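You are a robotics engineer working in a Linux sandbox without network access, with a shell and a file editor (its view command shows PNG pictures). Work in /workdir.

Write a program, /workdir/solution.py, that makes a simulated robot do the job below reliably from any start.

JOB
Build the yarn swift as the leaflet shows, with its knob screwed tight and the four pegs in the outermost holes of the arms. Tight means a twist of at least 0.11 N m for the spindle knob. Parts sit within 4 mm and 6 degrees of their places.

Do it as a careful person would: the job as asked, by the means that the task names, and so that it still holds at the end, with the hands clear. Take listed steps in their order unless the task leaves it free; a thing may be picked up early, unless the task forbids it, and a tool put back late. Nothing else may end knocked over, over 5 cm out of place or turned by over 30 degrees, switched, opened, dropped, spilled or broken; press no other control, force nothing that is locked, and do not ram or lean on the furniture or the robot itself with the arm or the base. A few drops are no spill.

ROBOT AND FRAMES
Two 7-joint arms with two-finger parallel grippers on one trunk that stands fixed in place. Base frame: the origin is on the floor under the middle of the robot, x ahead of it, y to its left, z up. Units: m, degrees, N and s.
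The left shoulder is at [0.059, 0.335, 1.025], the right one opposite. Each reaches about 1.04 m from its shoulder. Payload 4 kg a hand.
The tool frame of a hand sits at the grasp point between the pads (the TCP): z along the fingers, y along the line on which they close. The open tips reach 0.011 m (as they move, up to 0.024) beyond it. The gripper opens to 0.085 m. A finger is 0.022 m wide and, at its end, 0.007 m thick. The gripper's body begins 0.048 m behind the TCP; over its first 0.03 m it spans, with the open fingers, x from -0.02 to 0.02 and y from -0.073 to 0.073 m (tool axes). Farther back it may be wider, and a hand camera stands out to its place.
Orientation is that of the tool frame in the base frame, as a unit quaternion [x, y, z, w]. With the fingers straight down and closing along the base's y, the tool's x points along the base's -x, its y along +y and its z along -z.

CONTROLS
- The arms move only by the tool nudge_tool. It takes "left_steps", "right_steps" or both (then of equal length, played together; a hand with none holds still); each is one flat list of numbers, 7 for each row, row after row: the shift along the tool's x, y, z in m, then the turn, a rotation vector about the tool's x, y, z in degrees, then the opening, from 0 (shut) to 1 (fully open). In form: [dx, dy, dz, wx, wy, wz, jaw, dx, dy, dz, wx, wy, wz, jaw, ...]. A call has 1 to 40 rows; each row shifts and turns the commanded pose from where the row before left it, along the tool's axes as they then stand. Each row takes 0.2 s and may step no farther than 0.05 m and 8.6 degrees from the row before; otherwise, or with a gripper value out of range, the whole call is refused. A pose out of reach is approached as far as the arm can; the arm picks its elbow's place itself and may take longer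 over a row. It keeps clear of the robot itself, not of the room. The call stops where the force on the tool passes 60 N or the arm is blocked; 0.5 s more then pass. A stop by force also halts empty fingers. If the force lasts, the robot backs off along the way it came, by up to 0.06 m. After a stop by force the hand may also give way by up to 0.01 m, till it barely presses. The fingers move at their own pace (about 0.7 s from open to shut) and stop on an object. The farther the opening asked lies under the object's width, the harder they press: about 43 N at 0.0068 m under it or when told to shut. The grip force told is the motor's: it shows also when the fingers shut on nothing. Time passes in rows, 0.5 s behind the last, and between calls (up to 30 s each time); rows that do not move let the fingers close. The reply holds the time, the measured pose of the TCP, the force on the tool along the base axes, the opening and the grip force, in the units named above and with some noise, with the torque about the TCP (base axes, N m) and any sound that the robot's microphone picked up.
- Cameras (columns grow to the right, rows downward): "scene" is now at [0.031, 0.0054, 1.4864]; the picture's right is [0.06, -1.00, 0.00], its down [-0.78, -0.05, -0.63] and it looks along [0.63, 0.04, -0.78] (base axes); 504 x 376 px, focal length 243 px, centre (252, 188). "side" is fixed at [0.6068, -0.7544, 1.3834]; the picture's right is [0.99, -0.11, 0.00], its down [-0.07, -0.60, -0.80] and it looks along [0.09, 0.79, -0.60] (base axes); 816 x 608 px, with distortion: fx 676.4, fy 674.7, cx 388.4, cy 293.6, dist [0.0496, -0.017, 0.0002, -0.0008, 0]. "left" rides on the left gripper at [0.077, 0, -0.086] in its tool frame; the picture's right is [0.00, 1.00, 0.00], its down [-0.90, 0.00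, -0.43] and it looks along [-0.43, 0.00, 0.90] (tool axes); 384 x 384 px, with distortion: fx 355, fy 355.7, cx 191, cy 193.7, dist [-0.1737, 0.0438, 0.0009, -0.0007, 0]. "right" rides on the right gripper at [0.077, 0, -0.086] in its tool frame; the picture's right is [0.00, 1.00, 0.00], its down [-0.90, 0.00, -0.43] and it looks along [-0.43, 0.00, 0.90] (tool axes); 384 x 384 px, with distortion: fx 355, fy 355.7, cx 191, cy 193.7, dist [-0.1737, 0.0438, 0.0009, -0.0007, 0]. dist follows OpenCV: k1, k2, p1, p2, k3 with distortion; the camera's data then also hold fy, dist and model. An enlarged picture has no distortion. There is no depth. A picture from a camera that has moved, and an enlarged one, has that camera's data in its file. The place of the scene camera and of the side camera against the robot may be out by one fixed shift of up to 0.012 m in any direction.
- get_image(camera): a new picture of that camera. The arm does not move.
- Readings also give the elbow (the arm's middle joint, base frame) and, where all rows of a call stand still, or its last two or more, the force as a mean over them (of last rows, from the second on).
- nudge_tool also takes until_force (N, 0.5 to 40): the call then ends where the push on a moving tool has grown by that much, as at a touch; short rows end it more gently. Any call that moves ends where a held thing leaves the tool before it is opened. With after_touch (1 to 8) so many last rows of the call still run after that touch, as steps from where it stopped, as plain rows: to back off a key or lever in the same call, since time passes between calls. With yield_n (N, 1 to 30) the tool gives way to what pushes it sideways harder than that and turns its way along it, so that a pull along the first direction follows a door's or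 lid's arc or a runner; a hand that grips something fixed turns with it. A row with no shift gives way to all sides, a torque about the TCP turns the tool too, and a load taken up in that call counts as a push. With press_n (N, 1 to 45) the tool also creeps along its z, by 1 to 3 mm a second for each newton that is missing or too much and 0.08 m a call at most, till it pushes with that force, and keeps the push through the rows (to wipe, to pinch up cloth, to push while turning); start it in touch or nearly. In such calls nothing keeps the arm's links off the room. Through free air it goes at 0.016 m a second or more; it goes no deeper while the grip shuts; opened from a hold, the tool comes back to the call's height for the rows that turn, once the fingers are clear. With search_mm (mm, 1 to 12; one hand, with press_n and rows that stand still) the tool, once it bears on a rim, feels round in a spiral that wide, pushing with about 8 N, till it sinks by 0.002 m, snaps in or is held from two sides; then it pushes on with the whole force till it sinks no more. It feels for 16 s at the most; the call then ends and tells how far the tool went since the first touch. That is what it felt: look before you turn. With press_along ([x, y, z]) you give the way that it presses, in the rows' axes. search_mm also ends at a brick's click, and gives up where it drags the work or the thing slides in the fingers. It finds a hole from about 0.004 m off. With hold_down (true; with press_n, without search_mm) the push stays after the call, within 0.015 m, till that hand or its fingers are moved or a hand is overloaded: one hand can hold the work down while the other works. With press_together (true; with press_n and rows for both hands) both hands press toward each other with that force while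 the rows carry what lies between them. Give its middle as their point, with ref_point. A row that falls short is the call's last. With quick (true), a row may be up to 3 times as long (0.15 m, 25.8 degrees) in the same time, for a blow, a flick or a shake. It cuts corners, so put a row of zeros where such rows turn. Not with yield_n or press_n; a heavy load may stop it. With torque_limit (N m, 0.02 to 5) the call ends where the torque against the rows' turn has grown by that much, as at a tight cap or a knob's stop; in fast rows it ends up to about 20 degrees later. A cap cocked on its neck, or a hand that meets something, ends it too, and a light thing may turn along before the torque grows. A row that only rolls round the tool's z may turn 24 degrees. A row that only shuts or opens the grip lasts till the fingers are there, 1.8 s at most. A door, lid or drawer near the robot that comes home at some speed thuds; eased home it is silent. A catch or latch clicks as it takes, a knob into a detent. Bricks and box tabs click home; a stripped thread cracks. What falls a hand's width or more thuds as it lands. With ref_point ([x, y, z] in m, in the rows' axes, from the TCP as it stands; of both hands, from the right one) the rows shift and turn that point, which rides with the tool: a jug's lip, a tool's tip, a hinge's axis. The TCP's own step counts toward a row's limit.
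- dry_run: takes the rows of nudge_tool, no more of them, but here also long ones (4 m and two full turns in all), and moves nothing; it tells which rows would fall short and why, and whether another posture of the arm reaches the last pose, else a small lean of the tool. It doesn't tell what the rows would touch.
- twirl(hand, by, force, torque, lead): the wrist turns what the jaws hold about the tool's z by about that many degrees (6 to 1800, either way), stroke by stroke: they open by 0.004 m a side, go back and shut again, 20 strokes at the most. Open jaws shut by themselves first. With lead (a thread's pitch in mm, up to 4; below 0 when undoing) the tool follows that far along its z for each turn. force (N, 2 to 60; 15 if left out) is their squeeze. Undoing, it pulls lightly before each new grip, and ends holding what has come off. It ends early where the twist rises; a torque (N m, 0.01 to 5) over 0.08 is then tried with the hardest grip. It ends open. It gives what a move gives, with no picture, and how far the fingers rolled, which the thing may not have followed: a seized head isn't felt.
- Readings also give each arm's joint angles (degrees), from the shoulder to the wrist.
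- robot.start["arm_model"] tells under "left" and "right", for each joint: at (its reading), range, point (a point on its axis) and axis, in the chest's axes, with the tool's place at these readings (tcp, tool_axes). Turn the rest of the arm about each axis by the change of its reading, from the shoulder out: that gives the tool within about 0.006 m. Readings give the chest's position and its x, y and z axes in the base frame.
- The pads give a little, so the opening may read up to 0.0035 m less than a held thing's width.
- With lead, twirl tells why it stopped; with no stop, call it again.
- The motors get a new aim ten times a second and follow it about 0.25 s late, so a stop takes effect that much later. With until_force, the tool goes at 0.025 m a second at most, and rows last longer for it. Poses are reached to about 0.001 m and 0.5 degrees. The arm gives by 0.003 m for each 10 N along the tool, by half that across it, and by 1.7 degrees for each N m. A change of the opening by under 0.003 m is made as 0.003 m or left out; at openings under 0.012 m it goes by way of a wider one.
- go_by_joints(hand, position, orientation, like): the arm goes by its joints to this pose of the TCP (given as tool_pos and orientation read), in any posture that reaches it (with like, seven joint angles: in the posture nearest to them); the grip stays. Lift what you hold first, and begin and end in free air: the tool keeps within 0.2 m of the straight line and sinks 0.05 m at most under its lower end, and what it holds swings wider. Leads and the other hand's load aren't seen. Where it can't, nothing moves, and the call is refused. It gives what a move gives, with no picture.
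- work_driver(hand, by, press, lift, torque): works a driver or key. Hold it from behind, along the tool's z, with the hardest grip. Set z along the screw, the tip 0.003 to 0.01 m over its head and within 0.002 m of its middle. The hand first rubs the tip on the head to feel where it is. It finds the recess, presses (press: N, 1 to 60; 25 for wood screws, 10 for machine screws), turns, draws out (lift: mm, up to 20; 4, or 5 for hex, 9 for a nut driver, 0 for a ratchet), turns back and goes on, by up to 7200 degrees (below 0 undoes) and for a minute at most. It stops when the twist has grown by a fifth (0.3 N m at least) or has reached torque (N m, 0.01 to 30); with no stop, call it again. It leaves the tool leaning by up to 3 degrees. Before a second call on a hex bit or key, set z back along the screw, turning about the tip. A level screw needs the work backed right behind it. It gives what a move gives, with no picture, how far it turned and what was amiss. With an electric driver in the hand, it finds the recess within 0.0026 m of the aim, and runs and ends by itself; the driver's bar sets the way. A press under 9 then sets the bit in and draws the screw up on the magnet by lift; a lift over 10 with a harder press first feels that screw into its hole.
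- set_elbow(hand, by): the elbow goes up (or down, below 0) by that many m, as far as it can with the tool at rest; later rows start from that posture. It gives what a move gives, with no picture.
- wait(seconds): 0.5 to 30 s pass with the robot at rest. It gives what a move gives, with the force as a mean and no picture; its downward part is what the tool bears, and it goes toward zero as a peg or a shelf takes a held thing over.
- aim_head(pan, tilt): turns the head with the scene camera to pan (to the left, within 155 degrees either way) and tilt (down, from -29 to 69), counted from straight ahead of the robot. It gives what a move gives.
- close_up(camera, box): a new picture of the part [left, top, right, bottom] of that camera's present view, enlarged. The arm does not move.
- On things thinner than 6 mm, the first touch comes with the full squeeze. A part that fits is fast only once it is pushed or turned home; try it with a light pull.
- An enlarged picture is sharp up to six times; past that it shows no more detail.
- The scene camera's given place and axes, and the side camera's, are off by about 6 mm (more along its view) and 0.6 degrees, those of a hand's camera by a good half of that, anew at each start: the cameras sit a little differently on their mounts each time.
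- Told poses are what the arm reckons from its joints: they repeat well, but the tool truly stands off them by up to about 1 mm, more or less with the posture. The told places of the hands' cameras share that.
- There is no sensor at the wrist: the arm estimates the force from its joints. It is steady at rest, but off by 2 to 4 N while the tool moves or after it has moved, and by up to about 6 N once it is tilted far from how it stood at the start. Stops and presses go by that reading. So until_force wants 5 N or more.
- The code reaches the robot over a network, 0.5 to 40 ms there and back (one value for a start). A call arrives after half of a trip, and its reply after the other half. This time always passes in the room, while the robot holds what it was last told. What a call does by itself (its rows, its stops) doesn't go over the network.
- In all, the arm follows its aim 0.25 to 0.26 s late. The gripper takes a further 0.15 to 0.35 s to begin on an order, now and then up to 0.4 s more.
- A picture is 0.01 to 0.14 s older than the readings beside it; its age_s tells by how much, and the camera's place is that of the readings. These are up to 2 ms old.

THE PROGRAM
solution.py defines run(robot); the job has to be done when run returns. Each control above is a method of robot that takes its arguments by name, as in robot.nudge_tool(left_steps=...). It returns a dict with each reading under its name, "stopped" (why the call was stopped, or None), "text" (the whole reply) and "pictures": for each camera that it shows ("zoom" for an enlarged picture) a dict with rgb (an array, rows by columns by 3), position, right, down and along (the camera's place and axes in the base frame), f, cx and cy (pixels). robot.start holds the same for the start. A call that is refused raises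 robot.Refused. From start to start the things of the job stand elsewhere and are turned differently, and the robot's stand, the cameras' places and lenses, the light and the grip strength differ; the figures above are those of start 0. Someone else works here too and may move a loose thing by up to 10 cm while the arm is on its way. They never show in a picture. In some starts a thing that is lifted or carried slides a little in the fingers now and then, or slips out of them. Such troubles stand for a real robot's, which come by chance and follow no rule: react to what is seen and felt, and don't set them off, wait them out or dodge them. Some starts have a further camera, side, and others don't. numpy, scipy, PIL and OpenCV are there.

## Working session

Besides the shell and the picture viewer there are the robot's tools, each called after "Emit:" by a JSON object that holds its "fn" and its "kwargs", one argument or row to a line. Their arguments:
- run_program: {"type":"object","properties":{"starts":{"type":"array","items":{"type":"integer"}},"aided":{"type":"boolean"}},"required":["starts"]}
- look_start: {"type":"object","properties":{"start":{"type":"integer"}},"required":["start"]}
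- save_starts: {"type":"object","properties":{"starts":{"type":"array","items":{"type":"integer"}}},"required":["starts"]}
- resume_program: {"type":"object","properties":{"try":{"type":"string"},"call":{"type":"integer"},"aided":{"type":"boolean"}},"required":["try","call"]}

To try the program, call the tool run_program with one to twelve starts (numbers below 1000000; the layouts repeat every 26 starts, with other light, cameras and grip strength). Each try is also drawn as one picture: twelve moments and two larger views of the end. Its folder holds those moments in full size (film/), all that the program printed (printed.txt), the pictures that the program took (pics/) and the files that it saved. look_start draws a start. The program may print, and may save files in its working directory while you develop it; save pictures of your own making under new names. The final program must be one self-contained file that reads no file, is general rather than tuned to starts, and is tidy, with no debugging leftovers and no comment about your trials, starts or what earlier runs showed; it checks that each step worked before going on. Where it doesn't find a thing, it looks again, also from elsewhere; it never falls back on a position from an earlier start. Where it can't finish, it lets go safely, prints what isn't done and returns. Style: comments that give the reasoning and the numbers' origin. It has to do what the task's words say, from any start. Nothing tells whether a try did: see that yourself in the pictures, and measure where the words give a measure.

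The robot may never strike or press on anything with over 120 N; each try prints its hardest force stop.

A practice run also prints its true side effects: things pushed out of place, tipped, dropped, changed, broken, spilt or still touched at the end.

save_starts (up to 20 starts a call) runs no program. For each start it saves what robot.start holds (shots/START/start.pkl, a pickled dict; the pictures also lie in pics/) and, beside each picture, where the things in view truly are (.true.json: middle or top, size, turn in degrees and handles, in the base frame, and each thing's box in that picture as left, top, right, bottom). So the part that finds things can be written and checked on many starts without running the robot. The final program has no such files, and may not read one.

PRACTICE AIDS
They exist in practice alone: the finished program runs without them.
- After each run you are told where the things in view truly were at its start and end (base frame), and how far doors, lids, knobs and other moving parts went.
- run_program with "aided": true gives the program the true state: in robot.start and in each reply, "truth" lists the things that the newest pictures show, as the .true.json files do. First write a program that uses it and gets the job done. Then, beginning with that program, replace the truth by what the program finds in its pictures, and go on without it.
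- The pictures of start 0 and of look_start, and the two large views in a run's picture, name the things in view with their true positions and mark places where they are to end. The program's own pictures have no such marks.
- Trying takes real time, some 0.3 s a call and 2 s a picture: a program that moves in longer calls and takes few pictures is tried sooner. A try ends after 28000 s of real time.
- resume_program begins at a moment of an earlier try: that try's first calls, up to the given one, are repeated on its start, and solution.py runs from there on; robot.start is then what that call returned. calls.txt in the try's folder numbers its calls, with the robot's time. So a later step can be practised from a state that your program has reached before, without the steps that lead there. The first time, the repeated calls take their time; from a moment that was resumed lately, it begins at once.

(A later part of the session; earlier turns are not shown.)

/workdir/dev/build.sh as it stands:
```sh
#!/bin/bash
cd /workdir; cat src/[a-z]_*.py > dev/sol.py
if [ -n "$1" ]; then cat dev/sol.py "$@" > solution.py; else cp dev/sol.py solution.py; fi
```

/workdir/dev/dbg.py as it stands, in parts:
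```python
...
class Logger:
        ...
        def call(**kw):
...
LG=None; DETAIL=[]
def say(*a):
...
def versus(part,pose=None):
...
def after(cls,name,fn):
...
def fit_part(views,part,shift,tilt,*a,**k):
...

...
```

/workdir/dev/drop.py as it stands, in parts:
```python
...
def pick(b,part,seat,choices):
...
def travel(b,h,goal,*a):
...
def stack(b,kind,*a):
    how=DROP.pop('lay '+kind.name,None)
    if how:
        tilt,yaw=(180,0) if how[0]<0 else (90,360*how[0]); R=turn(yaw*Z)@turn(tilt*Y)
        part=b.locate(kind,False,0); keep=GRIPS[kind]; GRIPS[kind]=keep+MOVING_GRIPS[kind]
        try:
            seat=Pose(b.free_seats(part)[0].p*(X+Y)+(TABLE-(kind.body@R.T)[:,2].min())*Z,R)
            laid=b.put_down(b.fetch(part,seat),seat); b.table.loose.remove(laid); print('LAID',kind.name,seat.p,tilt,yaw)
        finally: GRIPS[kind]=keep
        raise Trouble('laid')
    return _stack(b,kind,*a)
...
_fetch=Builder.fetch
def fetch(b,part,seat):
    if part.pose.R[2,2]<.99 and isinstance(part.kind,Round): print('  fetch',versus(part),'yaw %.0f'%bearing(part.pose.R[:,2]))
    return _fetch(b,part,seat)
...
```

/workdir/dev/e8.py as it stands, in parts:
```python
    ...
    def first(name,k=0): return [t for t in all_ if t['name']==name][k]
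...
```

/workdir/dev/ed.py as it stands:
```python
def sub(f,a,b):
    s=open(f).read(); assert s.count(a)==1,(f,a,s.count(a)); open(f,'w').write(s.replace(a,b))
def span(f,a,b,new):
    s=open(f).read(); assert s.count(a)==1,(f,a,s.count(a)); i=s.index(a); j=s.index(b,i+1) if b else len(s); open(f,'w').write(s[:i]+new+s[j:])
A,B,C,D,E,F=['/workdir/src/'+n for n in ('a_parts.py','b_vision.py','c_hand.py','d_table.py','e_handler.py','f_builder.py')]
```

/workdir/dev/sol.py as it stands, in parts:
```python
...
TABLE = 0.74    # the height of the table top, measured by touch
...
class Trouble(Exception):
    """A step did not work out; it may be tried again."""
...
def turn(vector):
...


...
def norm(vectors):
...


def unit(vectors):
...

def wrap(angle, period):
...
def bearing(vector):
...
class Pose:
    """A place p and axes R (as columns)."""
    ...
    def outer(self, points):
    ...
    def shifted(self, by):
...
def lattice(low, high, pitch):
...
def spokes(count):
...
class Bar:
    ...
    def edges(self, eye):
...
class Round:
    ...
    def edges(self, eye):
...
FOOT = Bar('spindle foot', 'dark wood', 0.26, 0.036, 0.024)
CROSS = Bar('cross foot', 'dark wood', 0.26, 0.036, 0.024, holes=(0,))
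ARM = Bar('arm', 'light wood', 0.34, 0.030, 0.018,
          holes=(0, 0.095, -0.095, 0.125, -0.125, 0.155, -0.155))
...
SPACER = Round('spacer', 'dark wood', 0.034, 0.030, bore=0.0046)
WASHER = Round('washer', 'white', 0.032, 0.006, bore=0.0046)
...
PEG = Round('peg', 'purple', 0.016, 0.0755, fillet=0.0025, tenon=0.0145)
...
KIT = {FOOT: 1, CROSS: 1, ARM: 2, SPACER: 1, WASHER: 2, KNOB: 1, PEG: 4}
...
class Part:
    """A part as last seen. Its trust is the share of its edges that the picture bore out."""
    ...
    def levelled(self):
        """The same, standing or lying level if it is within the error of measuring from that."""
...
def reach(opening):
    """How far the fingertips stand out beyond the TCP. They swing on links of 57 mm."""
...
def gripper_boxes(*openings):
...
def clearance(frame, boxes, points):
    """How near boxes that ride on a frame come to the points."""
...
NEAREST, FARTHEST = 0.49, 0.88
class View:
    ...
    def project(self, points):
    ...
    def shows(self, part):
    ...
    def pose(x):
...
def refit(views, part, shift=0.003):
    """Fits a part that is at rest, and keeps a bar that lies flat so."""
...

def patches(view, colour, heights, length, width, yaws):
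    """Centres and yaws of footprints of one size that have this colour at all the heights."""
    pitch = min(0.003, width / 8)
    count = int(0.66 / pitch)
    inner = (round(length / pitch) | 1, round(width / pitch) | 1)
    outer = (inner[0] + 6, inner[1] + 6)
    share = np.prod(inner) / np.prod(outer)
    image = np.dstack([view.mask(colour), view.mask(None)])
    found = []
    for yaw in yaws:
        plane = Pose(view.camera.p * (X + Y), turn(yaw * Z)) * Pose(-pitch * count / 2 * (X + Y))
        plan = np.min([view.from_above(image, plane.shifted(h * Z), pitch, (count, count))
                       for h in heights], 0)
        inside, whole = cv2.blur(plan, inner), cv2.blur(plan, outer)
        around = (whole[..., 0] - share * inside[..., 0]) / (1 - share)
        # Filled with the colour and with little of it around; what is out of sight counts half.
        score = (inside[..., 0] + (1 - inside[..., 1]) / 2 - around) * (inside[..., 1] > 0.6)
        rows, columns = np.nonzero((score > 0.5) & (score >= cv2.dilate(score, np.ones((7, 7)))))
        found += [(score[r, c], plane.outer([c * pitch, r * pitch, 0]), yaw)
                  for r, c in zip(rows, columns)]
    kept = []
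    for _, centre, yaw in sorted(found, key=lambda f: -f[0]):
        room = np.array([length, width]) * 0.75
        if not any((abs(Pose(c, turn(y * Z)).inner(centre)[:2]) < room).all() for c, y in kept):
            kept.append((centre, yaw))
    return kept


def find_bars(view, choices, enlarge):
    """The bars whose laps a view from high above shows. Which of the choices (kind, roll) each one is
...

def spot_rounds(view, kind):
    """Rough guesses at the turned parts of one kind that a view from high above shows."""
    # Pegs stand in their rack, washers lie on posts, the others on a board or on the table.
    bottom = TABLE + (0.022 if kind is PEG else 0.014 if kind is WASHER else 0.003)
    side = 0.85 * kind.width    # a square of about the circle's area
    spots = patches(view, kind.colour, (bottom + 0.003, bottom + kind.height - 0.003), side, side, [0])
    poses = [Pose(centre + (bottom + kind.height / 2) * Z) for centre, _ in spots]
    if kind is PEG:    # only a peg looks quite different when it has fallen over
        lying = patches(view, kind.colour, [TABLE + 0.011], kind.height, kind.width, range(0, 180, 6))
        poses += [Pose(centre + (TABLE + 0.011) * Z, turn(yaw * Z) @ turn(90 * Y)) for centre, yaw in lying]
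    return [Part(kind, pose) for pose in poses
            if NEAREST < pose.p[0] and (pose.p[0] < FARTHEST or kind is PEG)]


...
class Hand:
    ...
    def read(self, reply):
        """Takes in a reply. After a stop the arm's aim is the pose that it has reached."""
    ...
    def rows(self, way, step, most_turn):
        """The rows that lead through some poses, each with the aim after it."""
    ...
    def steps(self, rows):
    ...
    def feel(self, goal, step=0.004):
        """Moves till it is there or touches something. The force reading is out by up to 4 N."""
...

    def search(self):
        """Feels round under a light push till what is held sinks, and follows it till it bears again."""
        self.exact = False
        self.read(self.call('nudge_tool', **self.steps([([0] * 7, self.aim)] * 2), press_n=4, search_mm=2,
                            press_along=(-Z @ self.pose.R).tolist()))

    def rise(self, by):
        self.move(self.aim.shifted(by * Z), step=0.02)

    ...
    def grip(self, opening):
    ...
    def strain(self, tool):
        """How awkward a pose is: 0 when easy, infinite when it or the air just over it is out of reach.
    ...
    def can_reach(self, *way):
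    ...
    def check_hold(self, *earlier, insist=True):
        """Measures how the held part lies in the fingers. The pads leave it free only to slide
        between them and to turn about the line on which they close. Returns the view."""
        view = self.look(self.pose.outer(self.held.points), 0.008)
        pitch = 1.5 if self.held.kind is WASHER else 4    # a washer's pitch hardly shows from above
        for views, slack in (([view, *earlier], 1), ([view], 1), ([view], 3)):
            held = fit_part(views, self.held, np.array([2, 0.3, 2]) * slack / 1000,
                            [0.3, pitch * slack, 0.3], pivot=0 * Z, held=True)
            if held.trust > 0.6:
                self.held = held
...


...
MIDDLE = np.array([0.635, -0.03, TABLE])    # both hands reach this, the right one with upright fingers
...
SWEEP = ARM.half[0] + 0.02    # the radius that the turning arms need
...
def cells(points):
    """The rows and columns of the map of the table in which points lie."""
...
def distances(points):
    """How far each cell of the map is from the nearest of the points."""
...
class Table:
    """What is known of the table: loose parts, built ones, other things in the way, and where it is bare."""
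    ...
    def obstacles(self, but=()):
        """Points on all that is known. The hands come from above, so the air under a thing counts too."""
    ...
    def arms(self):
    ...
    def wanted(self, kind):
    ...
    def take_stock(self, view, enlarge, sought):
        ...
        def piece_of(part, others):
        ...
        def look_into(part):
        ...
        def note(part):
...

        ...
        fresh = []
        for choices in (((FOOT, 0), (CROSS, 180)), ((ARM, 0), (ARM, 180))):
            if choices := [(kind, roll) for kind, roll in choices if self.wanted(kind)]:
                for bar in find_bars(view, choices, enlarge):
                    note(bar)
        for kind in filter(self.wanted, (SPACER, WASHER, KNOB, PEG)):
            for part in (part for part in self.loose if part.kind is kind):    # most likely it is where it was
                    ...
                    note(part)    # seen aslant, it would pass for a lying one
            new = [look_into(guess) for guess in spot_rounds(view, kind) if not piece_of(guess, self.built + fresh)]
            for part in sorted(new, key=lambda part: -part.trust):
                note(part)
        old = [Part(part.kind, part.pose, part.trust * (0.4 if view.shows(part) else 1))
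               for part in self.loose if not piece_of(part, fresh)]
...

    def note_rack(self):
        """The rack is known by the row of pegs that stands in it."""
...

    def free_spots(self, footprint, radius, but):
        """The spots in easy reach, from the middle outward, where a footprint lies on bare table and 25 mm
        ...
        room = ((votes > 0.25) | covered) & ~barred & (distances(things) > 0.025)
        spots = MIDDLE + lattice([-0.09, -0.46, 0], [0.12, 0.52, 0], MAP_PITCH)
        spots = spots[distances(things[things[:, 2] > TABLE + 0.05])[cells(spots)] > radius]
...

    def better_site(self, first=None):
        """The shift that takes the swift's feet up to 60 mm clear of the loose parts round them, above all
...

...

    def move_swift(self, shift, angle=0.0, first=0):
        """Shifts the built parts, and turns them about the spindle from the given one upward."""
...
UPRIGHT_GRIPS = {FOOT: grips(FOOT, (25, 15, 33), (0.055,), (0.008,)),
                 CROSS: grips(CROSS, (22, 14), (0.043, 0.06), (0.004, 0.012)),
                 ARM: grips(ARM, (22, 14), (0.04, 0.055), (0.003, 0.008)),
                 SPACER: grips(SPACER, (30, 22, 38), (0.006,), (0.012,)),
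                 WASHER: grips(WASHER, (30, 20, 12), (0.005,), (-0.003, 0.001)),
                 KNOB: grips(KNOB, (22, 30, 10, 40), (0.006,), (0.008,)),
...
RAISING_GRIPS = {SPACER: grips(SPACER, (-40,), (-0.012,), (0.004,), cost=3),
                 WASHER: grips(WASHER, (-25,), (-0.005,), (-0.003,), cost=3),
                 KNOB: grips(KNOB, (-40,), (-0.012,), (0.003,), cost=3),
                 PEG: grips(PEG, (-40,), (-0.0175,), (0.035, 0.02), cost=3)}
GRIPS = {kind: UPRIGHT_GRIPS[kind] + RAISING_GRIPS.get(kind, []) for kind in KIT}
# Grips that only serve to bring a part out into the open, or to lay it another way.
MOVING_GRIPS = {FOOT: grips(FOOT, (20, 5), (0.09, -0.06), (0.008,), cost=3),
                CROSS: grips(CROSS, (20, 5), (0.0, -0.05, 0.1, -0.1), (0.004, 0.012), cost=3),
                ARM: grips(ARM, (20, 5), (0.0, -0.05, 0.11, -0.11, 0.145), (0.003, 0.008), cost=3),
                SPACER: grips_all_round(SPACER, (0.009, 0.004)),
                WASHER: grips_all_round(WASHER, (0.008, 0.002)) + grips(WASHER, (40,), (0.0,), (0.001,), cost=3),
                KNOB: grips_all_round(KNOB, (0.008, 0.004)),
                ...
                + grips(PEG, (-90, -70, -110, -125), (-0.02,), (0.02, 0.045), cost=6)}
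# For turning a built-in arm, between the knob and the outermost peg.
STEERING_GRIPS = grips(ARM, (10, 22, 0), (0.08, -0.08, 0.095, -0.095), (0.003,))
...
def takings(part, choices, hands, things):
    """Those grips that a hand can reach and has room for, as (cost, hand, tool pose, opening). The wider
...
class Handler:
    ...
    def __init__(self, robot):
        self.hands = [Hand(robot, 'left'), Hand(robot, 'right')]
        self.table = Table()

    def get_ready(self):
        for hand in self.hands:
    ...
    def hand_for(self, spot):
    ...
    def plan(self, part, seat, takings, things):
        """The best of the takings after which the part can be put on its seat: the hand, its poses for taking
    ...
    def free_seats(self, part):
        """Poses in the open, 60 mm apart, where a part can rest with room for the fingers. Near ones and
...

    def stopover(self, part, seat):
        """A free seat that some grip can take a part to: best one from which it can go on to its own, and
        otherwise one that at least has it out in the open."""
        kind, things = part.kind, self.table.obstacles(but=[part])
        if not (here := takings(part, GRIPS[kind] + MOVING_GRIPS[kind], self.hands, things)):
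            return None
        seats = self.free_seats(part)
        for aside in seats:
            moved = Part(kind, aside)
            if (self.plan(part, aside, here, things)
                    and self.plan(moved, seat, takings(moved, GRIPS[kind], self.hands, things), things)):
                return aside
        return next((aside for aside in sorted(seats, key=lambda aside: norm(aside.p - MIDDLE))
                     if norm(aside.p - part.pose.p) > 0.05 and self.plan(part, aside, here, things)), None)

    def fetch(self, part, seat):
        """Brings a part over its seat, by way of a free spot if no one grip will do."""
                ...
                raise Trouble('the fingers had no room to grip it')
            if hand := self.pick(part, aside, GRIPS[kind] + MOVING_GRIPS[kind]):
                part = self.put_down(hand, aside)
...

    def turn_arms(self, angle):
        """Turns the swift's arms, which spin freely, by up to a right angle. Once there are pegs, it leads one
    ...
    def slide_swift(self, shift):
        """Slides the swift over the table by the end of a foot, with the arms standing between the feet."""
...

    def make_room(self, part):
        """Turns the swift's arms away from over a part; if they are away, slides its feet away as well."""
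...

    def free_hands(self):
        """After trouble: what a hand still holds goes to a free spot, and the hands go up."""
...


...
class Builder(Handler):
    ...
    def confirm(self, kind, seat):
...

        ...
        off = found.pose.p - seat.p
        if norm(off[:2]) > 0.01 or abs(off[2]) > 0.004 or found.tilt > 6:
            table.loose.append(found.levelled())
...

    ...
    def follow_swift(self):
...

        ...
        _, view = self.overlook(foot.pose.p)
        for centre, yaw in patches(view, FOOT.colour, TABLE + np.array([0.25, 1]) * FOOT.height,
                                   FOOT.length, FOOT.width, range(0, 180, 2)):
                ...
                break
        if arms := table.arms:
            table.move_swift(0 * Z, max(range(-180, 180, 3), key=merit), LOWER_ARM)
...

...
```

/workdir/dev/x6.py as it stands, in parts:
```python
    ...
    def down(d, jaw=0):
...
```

```bash
cd /workdir && cat dev/mk.sh && PYTHONPATH=dev python3 - <<'EOF'
from ed import *
# vision: bars of the same colour are left out
sub(B,'''def patches(view, colour, heights, length, width, yaws):
    """Centres and yaws of footprints of one size that have this colour at all the heights."""''','''def patches(view, colour, heights, length, width, yaws, known=()):
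    """Centres and yaws of footprints of one size that have this colour at all the heights, apart from
    where the known bars are."""''')
sub(B,'''    found = []
    for yaw in yaws:
''','''    for bar in known:
        corners = view.project(bar.pose.outer(lattice(-bar.kind.half, bar.kind.half, 1)))
        cv2.fillConvexPoly(image, cv2.convexHull(np.int32(corners.round())), (0, 1))
    found = []
    for yaw in yaws:
''')
sub(B,"def spot_rounds(view, kind):","def spot_rounds(view, kind, known):")
sub(B,'''    spots = patches(view, kind.colour, (bottom + 0.003, bottom + kind.height - 0.003), side, side, [0])
''','''    spots = patches(view, kind.colour, (bottom + 0.003, bottom + kind.height - 0.003), side, side, [0],
                    [part for part in known if isinstance(part.kind, Bar) and part.kind.colour == kind.colour])
''')
sub(D,'''            new = [look_into(guess) for guess in spot_rounds(view, kind) if not piece_of(guess, self.built + fresh)]
''','''            known = self.built + fresh
            new = [look_into(guess) for guess in spot_rounds(view, kind, known) if not piece_of(guess, known)]
''')
sub(D,'''        old = [Part(part.kind''','''        if sought is SPACER and not any(part.kind is SPACER for part in fresh):
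            fresh += self.perched_spacer(view)
        old = [Part(part.kind''')
sub(D,'''    def note_rack(self):''','''    def perched_spacer(self, view):
        """The spacer, if it stands on a foot. It has their colour, so only its edges tell; the feet's own
        edges bear out up to 0.7 of them."""
        guesses = [Part(SPACER, Pose(foot.pose.outer(x * X) + (FOOT.half[2] + SPACER.half[2]) * Z))
                   for foot in self.feet for x in np.arange(-0.12, 0.125, 0.01)]
        fits = [refit([view], guess, 0.004) for guess in guesses if view.shows(guess)]
        return [part.levelled() for part in fits if part.trust > 0.85]

    def note_rack(self):''')
span(D,"        for choices in (((FOOT, 0)","        for kind in filter(self.wanted",'''        for choices in (((FOOT, 0), (CROSS, 180)), ((ARM, 0), (ARM, 180))):
            if self.wanted(choices[1][0]):
                for bar in find_bars(view, choices, enlarge):
                    note(bar)
''')
span(D,"    def free_spots(","        spots = MIDDLE + lattice",'''    def ground(self):
        """The map as 1 for bare table, -1 for a board or the floor, and 0 for unseen. A board goes on
        under the bars that lie on it, which leave gaps of up to 50 mm."""
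        votes = cv2.medianBlur(self.bare, 5)
        barred = cv2.morphologyEx(np.uint8(votes < -0.25), cv2.MORPH_CLOSE, np.ones((11, 11)))
        return np.where(barred, -1, votes > 0.25)

    def free_spots(self, footprint, radius, but):
        """The spots in easy reach, from the middle outward, where a footprint lies on bare table and 25 mm
        from everything, and nothing tall stands within the radius, once the parts but are gone."""
        things = self.obstacles(but)
        covered = distances(np.vstack([part.points for part in but])) < 0.02
        room = (self.ground() + covered > 0) & (distances(things) > 0.025)
''')
sub(D,'''    def better_site(self''','''    def ways_out(self, part):
        """The short shifts that give a part more room, best first. None takes it into another thing, and
        the best ones keep it clear of a board's edge and nearer to the middle."""
        def gain(shift):
            end = cells(part.points + shift)
            return (np.mean(away[end] - away[start] - 0.03 * (ground[end] != ground[start]))
                    + 0.1 * shift @ unit(MIDDLE - part.pose.p))

        away, start = distances(self.obstacles([part])).clip(0, 0.04), cells(part.points)
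        ground = self.ground() < 0
        shifts = [shift for shift in np.vstack([0.02 * spokes(24), 0.035 * spokes(24)])
                  if all(away[cells(part.points + share * shift)].min() >= min(away[start].min(), 0.01)
                         for share in (0.3, 0.6, 1))
                  and part.pose.p[0] + shift[0] > NEAREST + 0.04 and gain(shift) > 0.002]
        return sorted(shifts, key=gain, reverse=True)

    def better_site(self''')
# hand
span(C,"    def search(self):","    def rise(",'''    def press(self, way, **options):
        """Goes through some poses while it pushes straight down."""
        self.exact = False
        self.read(self.call('nudge_tool', **self.steps(self.rows(way, 0.003, 7)),
                            press_along=(-Z @ self.pose.R).tolist(), **options))

''')
sub(C,'''    def press(self, way''','''    def search(self):
        """Feels round under a light push till what is held sinks, and follows it till it bears again."""
        self.exact = False
        self.read(self.call('nudge_tool', **self.steps([([0] * 7, self.aim)] * 2), press_n=4, search_mm=2,
                            press_along=(-Z @ self.pose.R).tolist()))

    def press(self, way''')
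span(C,"        for views, slack in (([view, *earlier], 1)",None,'''        best = Part(self.held.kind, self.held.pose, 0.0)
        for views, slack in (([view, *earlier], 1), ([view], 1), ([view], 3)):
            held = fit_part(views, self.held, np.array([2, 0.3, 2]) * slack / 1000,
                            [0.3, pitch * slack, 0.3], pivot=0 * Z, held=True)
            if held.trust > best.trust + 0.1:
                best = held
            if best.trust > 0.6:
                break
        # In front of wood of its own colour, a foot shows only about half of its edges.
        if best.trust > (0.45 if insist else 0.6):
            self.held = best
        elif insist:
            raise Trouble('it does not lie in the fingers as it should')
        return view
''')
# handler
sub(E,'''GRIPS = {kind: UPRIGHT_GRIPS[kind] + RAISING_GRIPS.get(kind, []) for kind in KIT}
''','''# Such a grip hides the spindle from the camera, so a part is first stood up; but a peg cannot stand.
GRIPS = {**UPRIGHT_GRIPS, PEG: UPRIGHT_GRIPS[PEG] + RAISING_GRIPS[PEG]}
''')
sub(E,'''# For turning a built-in arm''','''ALL_GRIPS = {kind: UPRIGHT_GRIPS[kind] + RAISING_GRIPS.get(kind, []) + MOVING_GRIPS[kind] for kind in KIT}
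# For turning a built-in arm''')
span(E,"    def stopover(","    def fetch(",'''    def stopover(self, part, seat):
        """A free seat that some grip can take a part to: best one from which it can go on to its own,
        else one from which it can be stood up, else one that at least has it out in the open."""
        kind, things = part.kind, self.table.obstacles(but=[part])
        if not (here := takings(part, ALL_GRIPS[kind], self.hands, things)):
            return None
        seats = self.free_seats(part)
        for choices, aside in itertools.product((GRIPS[kind], RAISING_GRIPS.get(kind, [])), seats):
            moved = Part(kind, aside)
            if ((onward := takings(moved, choices, self.hands, things))
                    and self.plan(part, aside, here, things) and self.plan(moved, seat, onward, things)):
                return aside
        return next((aside for aside in sorted(seats, key=lambda aside: norm(aside.p - MIDDLE))
                     if norm(aside.p - part.pose.p) > 0.05 and self.plan(part, aside, here, things)), None)

''')
sub(E,"self.pick(part, aside, GRIPS[kind] + MOVING_GRIPS[kind])","self.pick(part, aside, ALL_GRIPS[kind])")
span(E,"    def make_room(","    def free_hands",'''    def slide_away(self, part):
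        """Slides the swift's feet away from a part that lies among them, if they can go anywhere."""
        built = self.table.built
        if built and norm(part.pose.p - built[0].pose.p) < SWEEP + 0.06:
            if norm(shift := self.table.better_site(part)) > 0.01:
                self.slide_swift(shift)
                return True
        return False

    def drag(self, part):
        """Sets the shut fingertips on a part and draws it a little way into the open, if they can."""
        things, points, gripper = self.table.obstacles(but=[part]), part.points, gripper_boxes(0)
        spot = part.pose.outer(-0.04 * np.sign(part.pose.R[0, 0]) * X * isinstance(part.kind, Bar))
        spot[2] = points[norm((points - spot)[:, :2]) < 0.012, 2].max()
        edge = np.array([-0.011, 0, reach(0)])    # the lower edge of the leaning fingertips
        tools = [Pose(spot - axes @ edge, axes) for lean in (10, 25, 40)
                 for axes in (tool_axes(azimuth, lean) for azimuth in range(-90, 91, 15))]
        hand = self.hand_for(spot)
        tools = sorted((tool for tool in tools if hand.strain(tool) < np.inf), key=hand.strain)
        for shift, tool in itertools.product(self.table.ways_out(part), tools):
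            if (all(clearance(tool.shifted(share * shift), gripper, things) > 0.003 for share in (0, 0.5, 1))
                    and hand.can_reach(tool.shifted(0.08 * Z), tool, tool.shifted(shift))):
                hand.grip(0)
                self.travel(hand, tool.shifted(0.02 * Z))
                if not hand.feel(tool.shifted(-0.006 * Z)):
                    hand.press([hand.aim] * 4 + [hand.aim.shifted(shift)], press_n=5)
                    part.pose, self.table.felt = part.pose.shifted(shift), []
                hand.rise(0.04)
                return True
        return False

    def make_room(self, part):
        """Turns the swift's arms away from over a part; if they are away, moves it or the swift."""
        if arms := self.table.arms:
            way, gap = part.pose.p - arms[0].pose.p, 180 / len(arms)
            angle = wrap(bearing(way) + gap / 2 - arms[0].yaw, gap)
            if norm(way[:2]) < SWEEP + 0.06 and abs(angle) > 8:
                self.turn_arms(angle)
                return
        self.remedies.reverse()    # they take turns, in case one is of no use
        any(remedy(part) for remedy in self.remedies)

''')
sub(E,'''        self.table = Table()
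''','''        self.table = Table()
        self.remedies = [self.slide_away, self.drag]
''')
span(F,"        for centre, yaw in patches(view, FOOT.colour","        if arms := table.arms:",'''        bars = patches(view, FOOT.colour, TABLE + np.array([0.25, 1]) * FOOT.height,
                       FOOT.length, FOOT.width, range(0, 180, 2))
        for centre, yaw in sorted(bars, key=lambda bar: norm(bar[0] - foot.pose.p))[:1]:    # the nearest
            guess = Pose(centre + foot.pose.p[2] * Z, turn((foot.yaw + wrap(yaw - foot.yaw, 90)) * Z))
            if norm(guess.p - foot.pose.p) < 0.11:
                found = refit([view], Part(FOOT, guess), 0.005)
                table.move_swift((found.pose.p - foot.pose.p) * (X + Y), wrap(found.yaw - foot.yaw, 90))
''')
sub(F,"or found.tilt > 6:","or found.tilt > (12 if kind is WASHER else 6):")
EOF
cat runs/03[2378]_*/detail.txt | grep "target tip" | sed -E 's/.* q ([0-9.]+).*/\1/' | sort -n | head -12 | tr '\n' ' '; echo;  cat runs/03[2378]_*/detail.txt | grep "target arm" | sed -E 's/.* q ([0-9.]+).*/\1/' | sort -n | head -12 | tr '\n' ' '
sed -i 's/GRIPS\[kind\]=keep+MOVING_GRIPS\[kind\]/GRIPS[kind]=ALL_GRIPS[kind]/' dev/drop.py
cat >> dev/dbg.py <<'EOF'
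after(Builder,'drag',lambda r,b,p:say('  drag',r,versus(p)))
after(Hand,'press',lambda r,h,w,**k:say('  pressed',h.pose.p*1000,LG.last[h.name+'_force']))
EOF
```

```text
#!/bin/bash
# mk.sh run step last_step 'DROP dict' [extra python]
cd /workdir; echo "RESUME=('$1',$2); LAST_STEP=$3; DROP=$4
$5" > dev/cfg.py; dev/build.sh dev/dbg.py dev/drop.py dev/cfg.py; python3 -c "import ast;ast.parse(open('solution.py').read())"
0.51 0.60 0.61 0.65 0.65 0.66 0.67 0.68 0.68 0.70 0.72 0.72 
0.66 0.67 0.68 0.70 0.71 0.73 0.74 0.76 0.77 0.77 0.81 0.83 
```

```bash
cd /workdir && wc -l src/*.py && cat dev/build.sh && cat dev/mk.sh && cat src/a_parts.py
```

```text
  350 src/a_parts.py
  314 src/b_vision.py
  210 src/c_hand.py
  177 src/d_table.py
  471 src/e_handler.py
  367 src/f_builder.py
 1889 total
#!/bin/bash
cd /workdir; cat src/[a-z]_*.py > dev/sol.py
if [ -n "$1" ]; then cat dev/sol.py "$@" > solution.py; else cp dev/sol.py solution.py; fi
#!/bin/bash
# mk.sh run step last_step 'DROP dict' [extra python]
cd /workdir; echo "RESUME=('$1',$2); LAST_STEP=$3; DROP=$4
$5" > dev/cfg.py; dev/build.sh dev/dbg.py dev/drop.py dev/cfg.py; python3 -c "import ast;ast.parse(open('solution.py').read())"
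"""Builds the yarn swift in the order of its leaflet.

Spindle foot, cross foot, spacer, washer, arm with its notch up, arm with its notch down, washer,
knob, four pegs. Every part goes through the same round: find it by its colour from above, fit a
model of its edges to closer pictures, grip it where the hand has room, measure how it lies in the
fingers, and measure its place on the swift with the same camera, so that the camera's errors
cancel. Lengths are in metres and angles in degrees.
"""
import functools
import itertools

import cv2
import numpy as np
from scipy.spatial.transform import Rotation

X, Y, Z = np.eye(3)
TABLE = 0.74    # the height of the table top, measured by touch
BOARD = 0.006    # thickness of the two boards that the parts are laid out on


class Trouble(Exception):
    """A step did not work out; it may be tried again."""


class FellShort(Trouble):
    """An arm has come to the end of a joint's range on its way."""


# ---------------------------------------------------------------------------------- geometry

def turn(vector):
    return Rotation.from_rotvec(vector, degrees=True).as_matrix()


def turn_vector(matrix):
    return Rotation.from_matrix(matrix).as_rotvec(degrees=True)


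def norm(vectors):
    return np.linalg.norm(vectors, axis=-1)


def unit(vectors):
    return vectors / (norm(vectors)[..., None] + 1e-12)


def wrap(angle, period):
    return (angle + period / 2) % period - period / 2


def bearing(vector):
    return np.degrees(np.arctan2(vector[1], vector[0]))


def heading(angle):
    return turn(angle * Z) @ X


def between(a, b):
    """The shortest turn that takes direction a to direction b."""
    axis = np.cross(a, b)
    return turn(unit(axis) * np.degrees(np.arctan2(norm(axis), a @ b)))


def tool_axes(azimuth, lean):
    """Fingers down, the camera's side facing azimuth, the fingertips leaning that way by lean."""
    return turn(azimuth * Z) @ turn(-lean * Y) @ np.diag([1.0, -1.0, -1.0])


class Pose:
    """A place p and axes R (as columns)."""

    def __init__(self, p, R=np.eye(3)):
        self.p, self.R = np.array(p, float), R

    def __mul__(self, other):
        return Pose(self.outer(other.p), self.R @ other.R)

    def inverse(self):
        return Pose(-self.p @ self.R, self.R.T)

    def outer(self, points):
        return np.asarray(points) @ self.R.T + self.p

    def inner(self, points):
        return (np.asarray(points) - self.p) @ self.R

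    def shifted(self, by):
        return Pose(self.p + by, self.R)

    def turned(self, matrix, about):
        return Pose(about + matrix @ (self.p - about), matrix @ self.R)


def blend(a, b, share):
    """The pose part of the way from a to b."""
    return Pose(a.p + share * (b.p - a.p), a.R @ turn(share * turn_vector(a.R.T @ b.R)))


def lattice(low, high, pitch):
    axes = [np.linspace(a, b, int(np.ceil((b - a) / pitch)) + 1) for a, b in zip(low, high)]
    return np.stack(np.meshgrid(*axes, indexing='ij'), -1).reshape(-1, len(axes))


# ------------------------------------------------------------------------------ edge models
# An edge sample is a row: point (3), tangent (3), whether it shows (0 or 1), and which side is
# the brighter one (+1 or -1, or 0 where that depends on the background).

def line(a, b, count, shows=True, side=0):
    a, b = np.array(a, float), np.array(b, float)
    points = a + (np.arange(count)[:, None] + 0.5) / count * (b - a)
    return np.column_stack([points, np.tile([*unit(b - a), shows, side], (count, 1))])


def spokes(count):
    angles = (np.arange(count) + 0.5) * 2 * np.pi / count
    return np.column_stack([np.cos(angles), np.sin(angles), np.zeros(count)])


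def circle(centre, radius, count, shows=True):
    out = spokes(count)
    return np.column_stack([centre + radius * out, np.cross(Z, out), np.ones(count) * shows,
                            np.zeros(count)])


def rim(eye, height, up, radius, fillet, count):
    """The rim at the upper (up = 1) or lower end of a cylinder round the z axis.

    A sharp rim shows unless both of its faces look away. A rounded one shows only as an outline,
    which lies one fillet radius off the fillet's centre line, square to the line of sight.
    """
    out = spokes(count)
    edges = circle((height - up * fillet) * Z, radius - fillet, count)
    sight = eye - edges[:, :3]
    cap, wall = up * sight[:, 2] > 0, (sight * out).sum(1) > fillet
    edges[:, 6] = cap != wall if fillet else cap | wall
    across = unit(np.cross(edges[:, 3:6], sight))
    edges[:, :3] += fillet * across * np.sign(across @ (up * Z) + (across * out).sum(1))[:, None]
    return edges


def bore(eye, x, low, high, radius, count):
    """Both mouths of a hole along z; the far one as far as it shows through the near one."""
    near, far = (high, low) if eye[2] > low else (low, high)
    mouth, back = circle([x, 0, near], radius, count), circle([x, 0, far], radius, count)
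    through = back[:, :3] + (eye - back[:, :3]) * (near - far) / (eye[2] - far)
    back[:, 6] = norm(through[:, :2] - [x, 0]) < radius
    mouth[:, 6] = not low < eye[2] < high
    return np.vstack([mouth, back])


def flanks(eye, low, high, radius, count):
    """The two straight outlines of a cylinder round the z axis."""
    distance = max(norm(eye[:2]), radius)
    half = np.degrees(np.arccos(radius / distance))
    feet = [radius * heading(bearing(eye) + s * half) for s in (1, -1)]
    return np.vstack([line(f + low * Z, f + high * Z, count, half > 20) for f in feet])


def placed(edges, pose):
    return np.column_stack([pose.outer(edges[:, :3]), edges[:, 3:6] @ pose.R.T, edges[:, 6:]])


# ------------------------------------------------------------------------------------ parts
# The sizes are those of the kit, measured in close pictures and by the gripper's opening.

class Bar:
    """A wooden bar: x along it, z toward the open side of the half lap in its middle."""
    tenon = 0.0

    def __init__(self, name, colour, length, width, height, holes=()):
        self.name, self.colour, self.holes = name, colour, holes
        self.length, self.width, self.height = length, width, height
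        self.half = np.array([length, width, height]) / 2
        self.body = lattice(-self.half, self.half, 0.006)

    def edges(self, eye):
        a, b, c = self.half
        up = 1 if eye[2] > 0 else -1
        edges = []
        for s in (1, -1):
            # Where a side face is in sight, the outline is that face's far edge.
            level = -up if s * eye[1] > b else up
            for end in (1, -1):
                edges.append(line([end * (b + 0.002), s * b, level * c],
                                  [end * (a - 0.002), s * b, level * c], int(a / 0.005)))
            middle = min(level * c, 0)
            edges.append(line([0.003 - b, s * b, middle], [b - 0.003, s * b, middle], 6))
            level = -up if s * eye[0] > a else up
            edges.append(line([s * a, 0.003 - b, level * c], [s * a, b - 0.003, level * c], 10))
            # The lap's shoulder, or the seam behind it: both are darker toward the middle.
            lap = s * (b + 0.0005)
            edges.append(line([lap, 0.003 - b, up * c], [lap, b - 0.003, up * c], 10 + 4 * up,
                              side=-s * up))
        for x in self.holes:    # a peg's hole of 10 mm, or the spindle's of 9.4 mm in the lap
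            edges.append(bore(eye, x, -c, c, 0.005, 16) if x else bore(eye, x, -c, 0, 0.0047, 32))
        return np.vstack(edges)


class Round:
    """A turned part: z along its axis, upward as it is built in."""

    def __init__(self, name, colour, width, height, bore=0.0, fillet=0.0, tenon=0.0):
        self.name, self.colour, self.width, self.height = name, colour, width, height
        self.bore, self.fillet, self.tenon = bore, fillet, tenon
        self.half = np.array([width, width, height]) / 2
        levels = lattice([-height / 2], [height / 2], 0.006) * Z
        disc = np.vstack([spokes(20), spokes(8) / 2, 0 * Z]) * width / 2
        self.body = (levels[:, None] + disc).reshape(-1, 3)

    def edges(self, eye):
        radius, _, c = self.half
        edges = [rim(eye, c, 1, radius, self.fillet, 48), rim(eye, -c, -1, radius, 0, 48),
                 flanks(eye, -c, c - self.fillet, radius, int(self.height / 0.004))]
        if self.bore:    # its mouths are chamfered by 0.6 mm
            edges += [bore(eye, 0, 0.0006 - c, c - 0.0006, self.bore, 20),
                      circle(np.sign(eye[2]) * c * Z, self.bore + 0.0006, 20, abs(eye[2]) > c)]
        if self.tenon:    # from steeply above, the shoulder hides it
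            edges.append(flanks(eye, 0.002 - c - self.tenon, -c - 0.004, 0.0045, 12))
            edges[-1][:, 6] *= eye[2] < 0.8 * norm(eye[:2])
        return np.vstack(edges)


class Tip:
    """The spindle's end: a flat of 6.2 mm, chamfered out to the 8 mm thread."""

    @staticmethod
    def edges(eye):
        return np.vstack([circle(0 * Z, 0.0031, 32), rim(eye, -0.002, 1, 0.004, 0.0002, 32)])


class Mouth:
    """The hole in the knob's underside."""

    @staticmethod
    def edges(_):
        return circle(0 * Z, 0.0046, 32)


FOOT = Bar('spindle foot', 'dark wood', 0.26, 0.036, 0.024)
CROSS = Bar('cross foot', 'dark wood', 0.26, 0.036, 0.024, holes=(0,))
ARM = Bar('arm', 'light wood', 0.34, 0.030, 0.018,
          holes=(0, 0.095, -0.095, 0.125, -0.125, 0.155, -0.155))
RACK = Bar('peg rack', 'light wood', 0.21, 0.030, 0.017)
UNSEEN = Bar('whatever a fingertip has met', None, 0.022, 0.007, 0.002)
SPACER = Round('spacer', 'dark wood', 0.034, 0.030, bore=0.0046)
WASHER = Round('washer', 'white', 0.032, 0.006, bore=0.0046)
KNOB = Round('knob', 'black', 0.030, 0.022, fillet=0.004)
PEG = Round('peg', 'purple', 0.016, 0.0755, fillet=0.0025, tenon=0.0145)
SPINDLE = 0.086    # the spindle's tip over the middle of its foot
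KIT = {FOOT: 1, CROSS: 1, ARM: 2, SPACER: 1, WASHER: 2, KNOB: 1, PEG: 4}
FOOT.body = np.vstack([FOOT.body, lattice([-0.003, -0.003, 0], [0.003, 0.003, SPINDLE], 0.006)])
PEG.body = np.vstack([PEG.body, lattice([-0.003, -0.003, -0.052], [0.003, 0.003, -0.041], 0.006)])


class Part:
    """A part as last seen. Its trust is the share of its edges that the picture bore out."""

    def __init__(self, kind, pose, trust=1.0):
        self.kind, self.pose, self.trust = kind, pose, trust

    @property
    def points(self):
        return self.pose.outer(self.kind.body)

    @property
    def yaw(self):
        return bearing(self.pose.R[:, 0])

    @property
    def flipped(self):
        return isinstance(self.kind, Bar) and self.pose.R[2, 2] < 0

    @property
    def tilt(self):
        return np.degrees(np.arccos(min(abs(self.pose.R[2, 2]), 1)))

    @property
    def girth(self):
        """Of a part given in the tool frame: how far it keeps the fingers apart."""
        return self.kind.height if abs(self.pose.R[1, 2]) > 0.7 else self.kind.width

    def levelled(self):
        """The same, standing or lying level if it is within the error of measuring from that."""
        axis = self.pose.R[:, 2]
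        level = between(axis, unit(axis * (Z if self.tilt < 45 else X + Y)))
        slight = norm(turn_vector(level)) < min(6, np.degrees(0.003 / self.kind.half.max()))
        return Part(self.kind, self.pose.turned(level, self.pose.p), self.trust) if slight else self


# ---------------------------------------------------------------------------------- gripper

CAMERA = Pose([0.077, 0, -0.086], turn(-25.5 * Y) @ turn(90 * Z))    # as stated, in the tool frame
WIDEST = 0.085
LET_GO = 0.016    # by how much the fingers open to let go of a part


def reach(opening):
    """How far the fingertips stand out beyond the TCP. They swing on links of 57 mm."""
    return 0.024 - 0.0572 + np.sqrt(0.0572 ** 2 - (opening / 2 - 0.006) ** 2)


def finger_boxes(opening):
    """Pad, its backing and the links of both fingers, as (low corner, high corner)."""
    w, e = opening / 2, reach(opening)
    one = np.array([[[-0.011, w, e - 0.0375], [0.011, w + 0.007, e]],
                    [[-0.011, w + 0.004, e - 0.0375], [0.011, w + 0.014, e - 0.009]],
                    [[-0.02, w, e - 0.075], [0.02, w + 0.031, e - 0.036]]])
    return np.vstack([one, np.sort(one * [1, -1, 1], axis=1)])


# The gripper's body, the wrist with the box on its back, and the camera.
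BODY_BOXES = np.array([[[-0.02, -0.073, -0.078], [0.02, 0.073, -0.048]],
                       [[-0.04, -0.066, -0.10], [0.04, 0.066, -0.07]],
                       [[-0.065, -0.05, -0.30], [0.06, 0.05, -0.10]],
                       [[0.05, -0.024, -0.125], [0.10, 0.024, -0.075]]])


def gripper_boxes(*openings):
    return np.vstack([*map(finger_boxes, openings), BODY_BOXES])


def lowest(tool, boxes):
    """The height of the lowest corner of boxes that ride on the tool."""
    return tool.p[2] + (boxes * tool.R[2]).min(1).sum(1).min()


def clearance(frame, boxes, points):
    """How near boxes that ride on a frame come to the points."""
    q = frame.inner(points)
    q = q[norm(q - q.clip(boxes.min((0, 1)), boxes.max((0, 1)))) < 0.03]
    return norm(q - q.clip(boxes[:, :1], boxes[:, 1:])).min(initial=0.03)


def pad_edges(opening):
    """What the hand's own camera sees of the pads: the grey side of each, and its far outline."""
    e = reach(opening)
    root, tip = e - 0.0375, e - 0.0037    # the rounded corners hide the last 3.7 mm
    edges = []
    for s in (1, -1):
        face, inner, outer = s * (opening / 2 + np.array([0, 0.00155, 0.0066]))
        a, b = inner + s * 0.0008, outer - s * 0.0008
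        edges += [line([0.011, inner, e - 0.007], [0.011, inner, root + 0.002], 20, side=s),
                  line([0.011, outer, e - 0.02], [0.011, outer, root + 0.004], 10, side=-s),
                  line([0.011, a, tip], [0.011, b, tip], 12),
                  line([0.011, a, root], [0.011, b, root], 8, side=s),
                  line([-0.011, face, e - 0.007], [-0.011, face, root + 0.001], 20, side=-s),
                  line([-0.011, face + s * 0.0005, root], [-0.011, face + s * 0.003, root], 8,
                       side=-s)]
    return np.vstack(edges)
```

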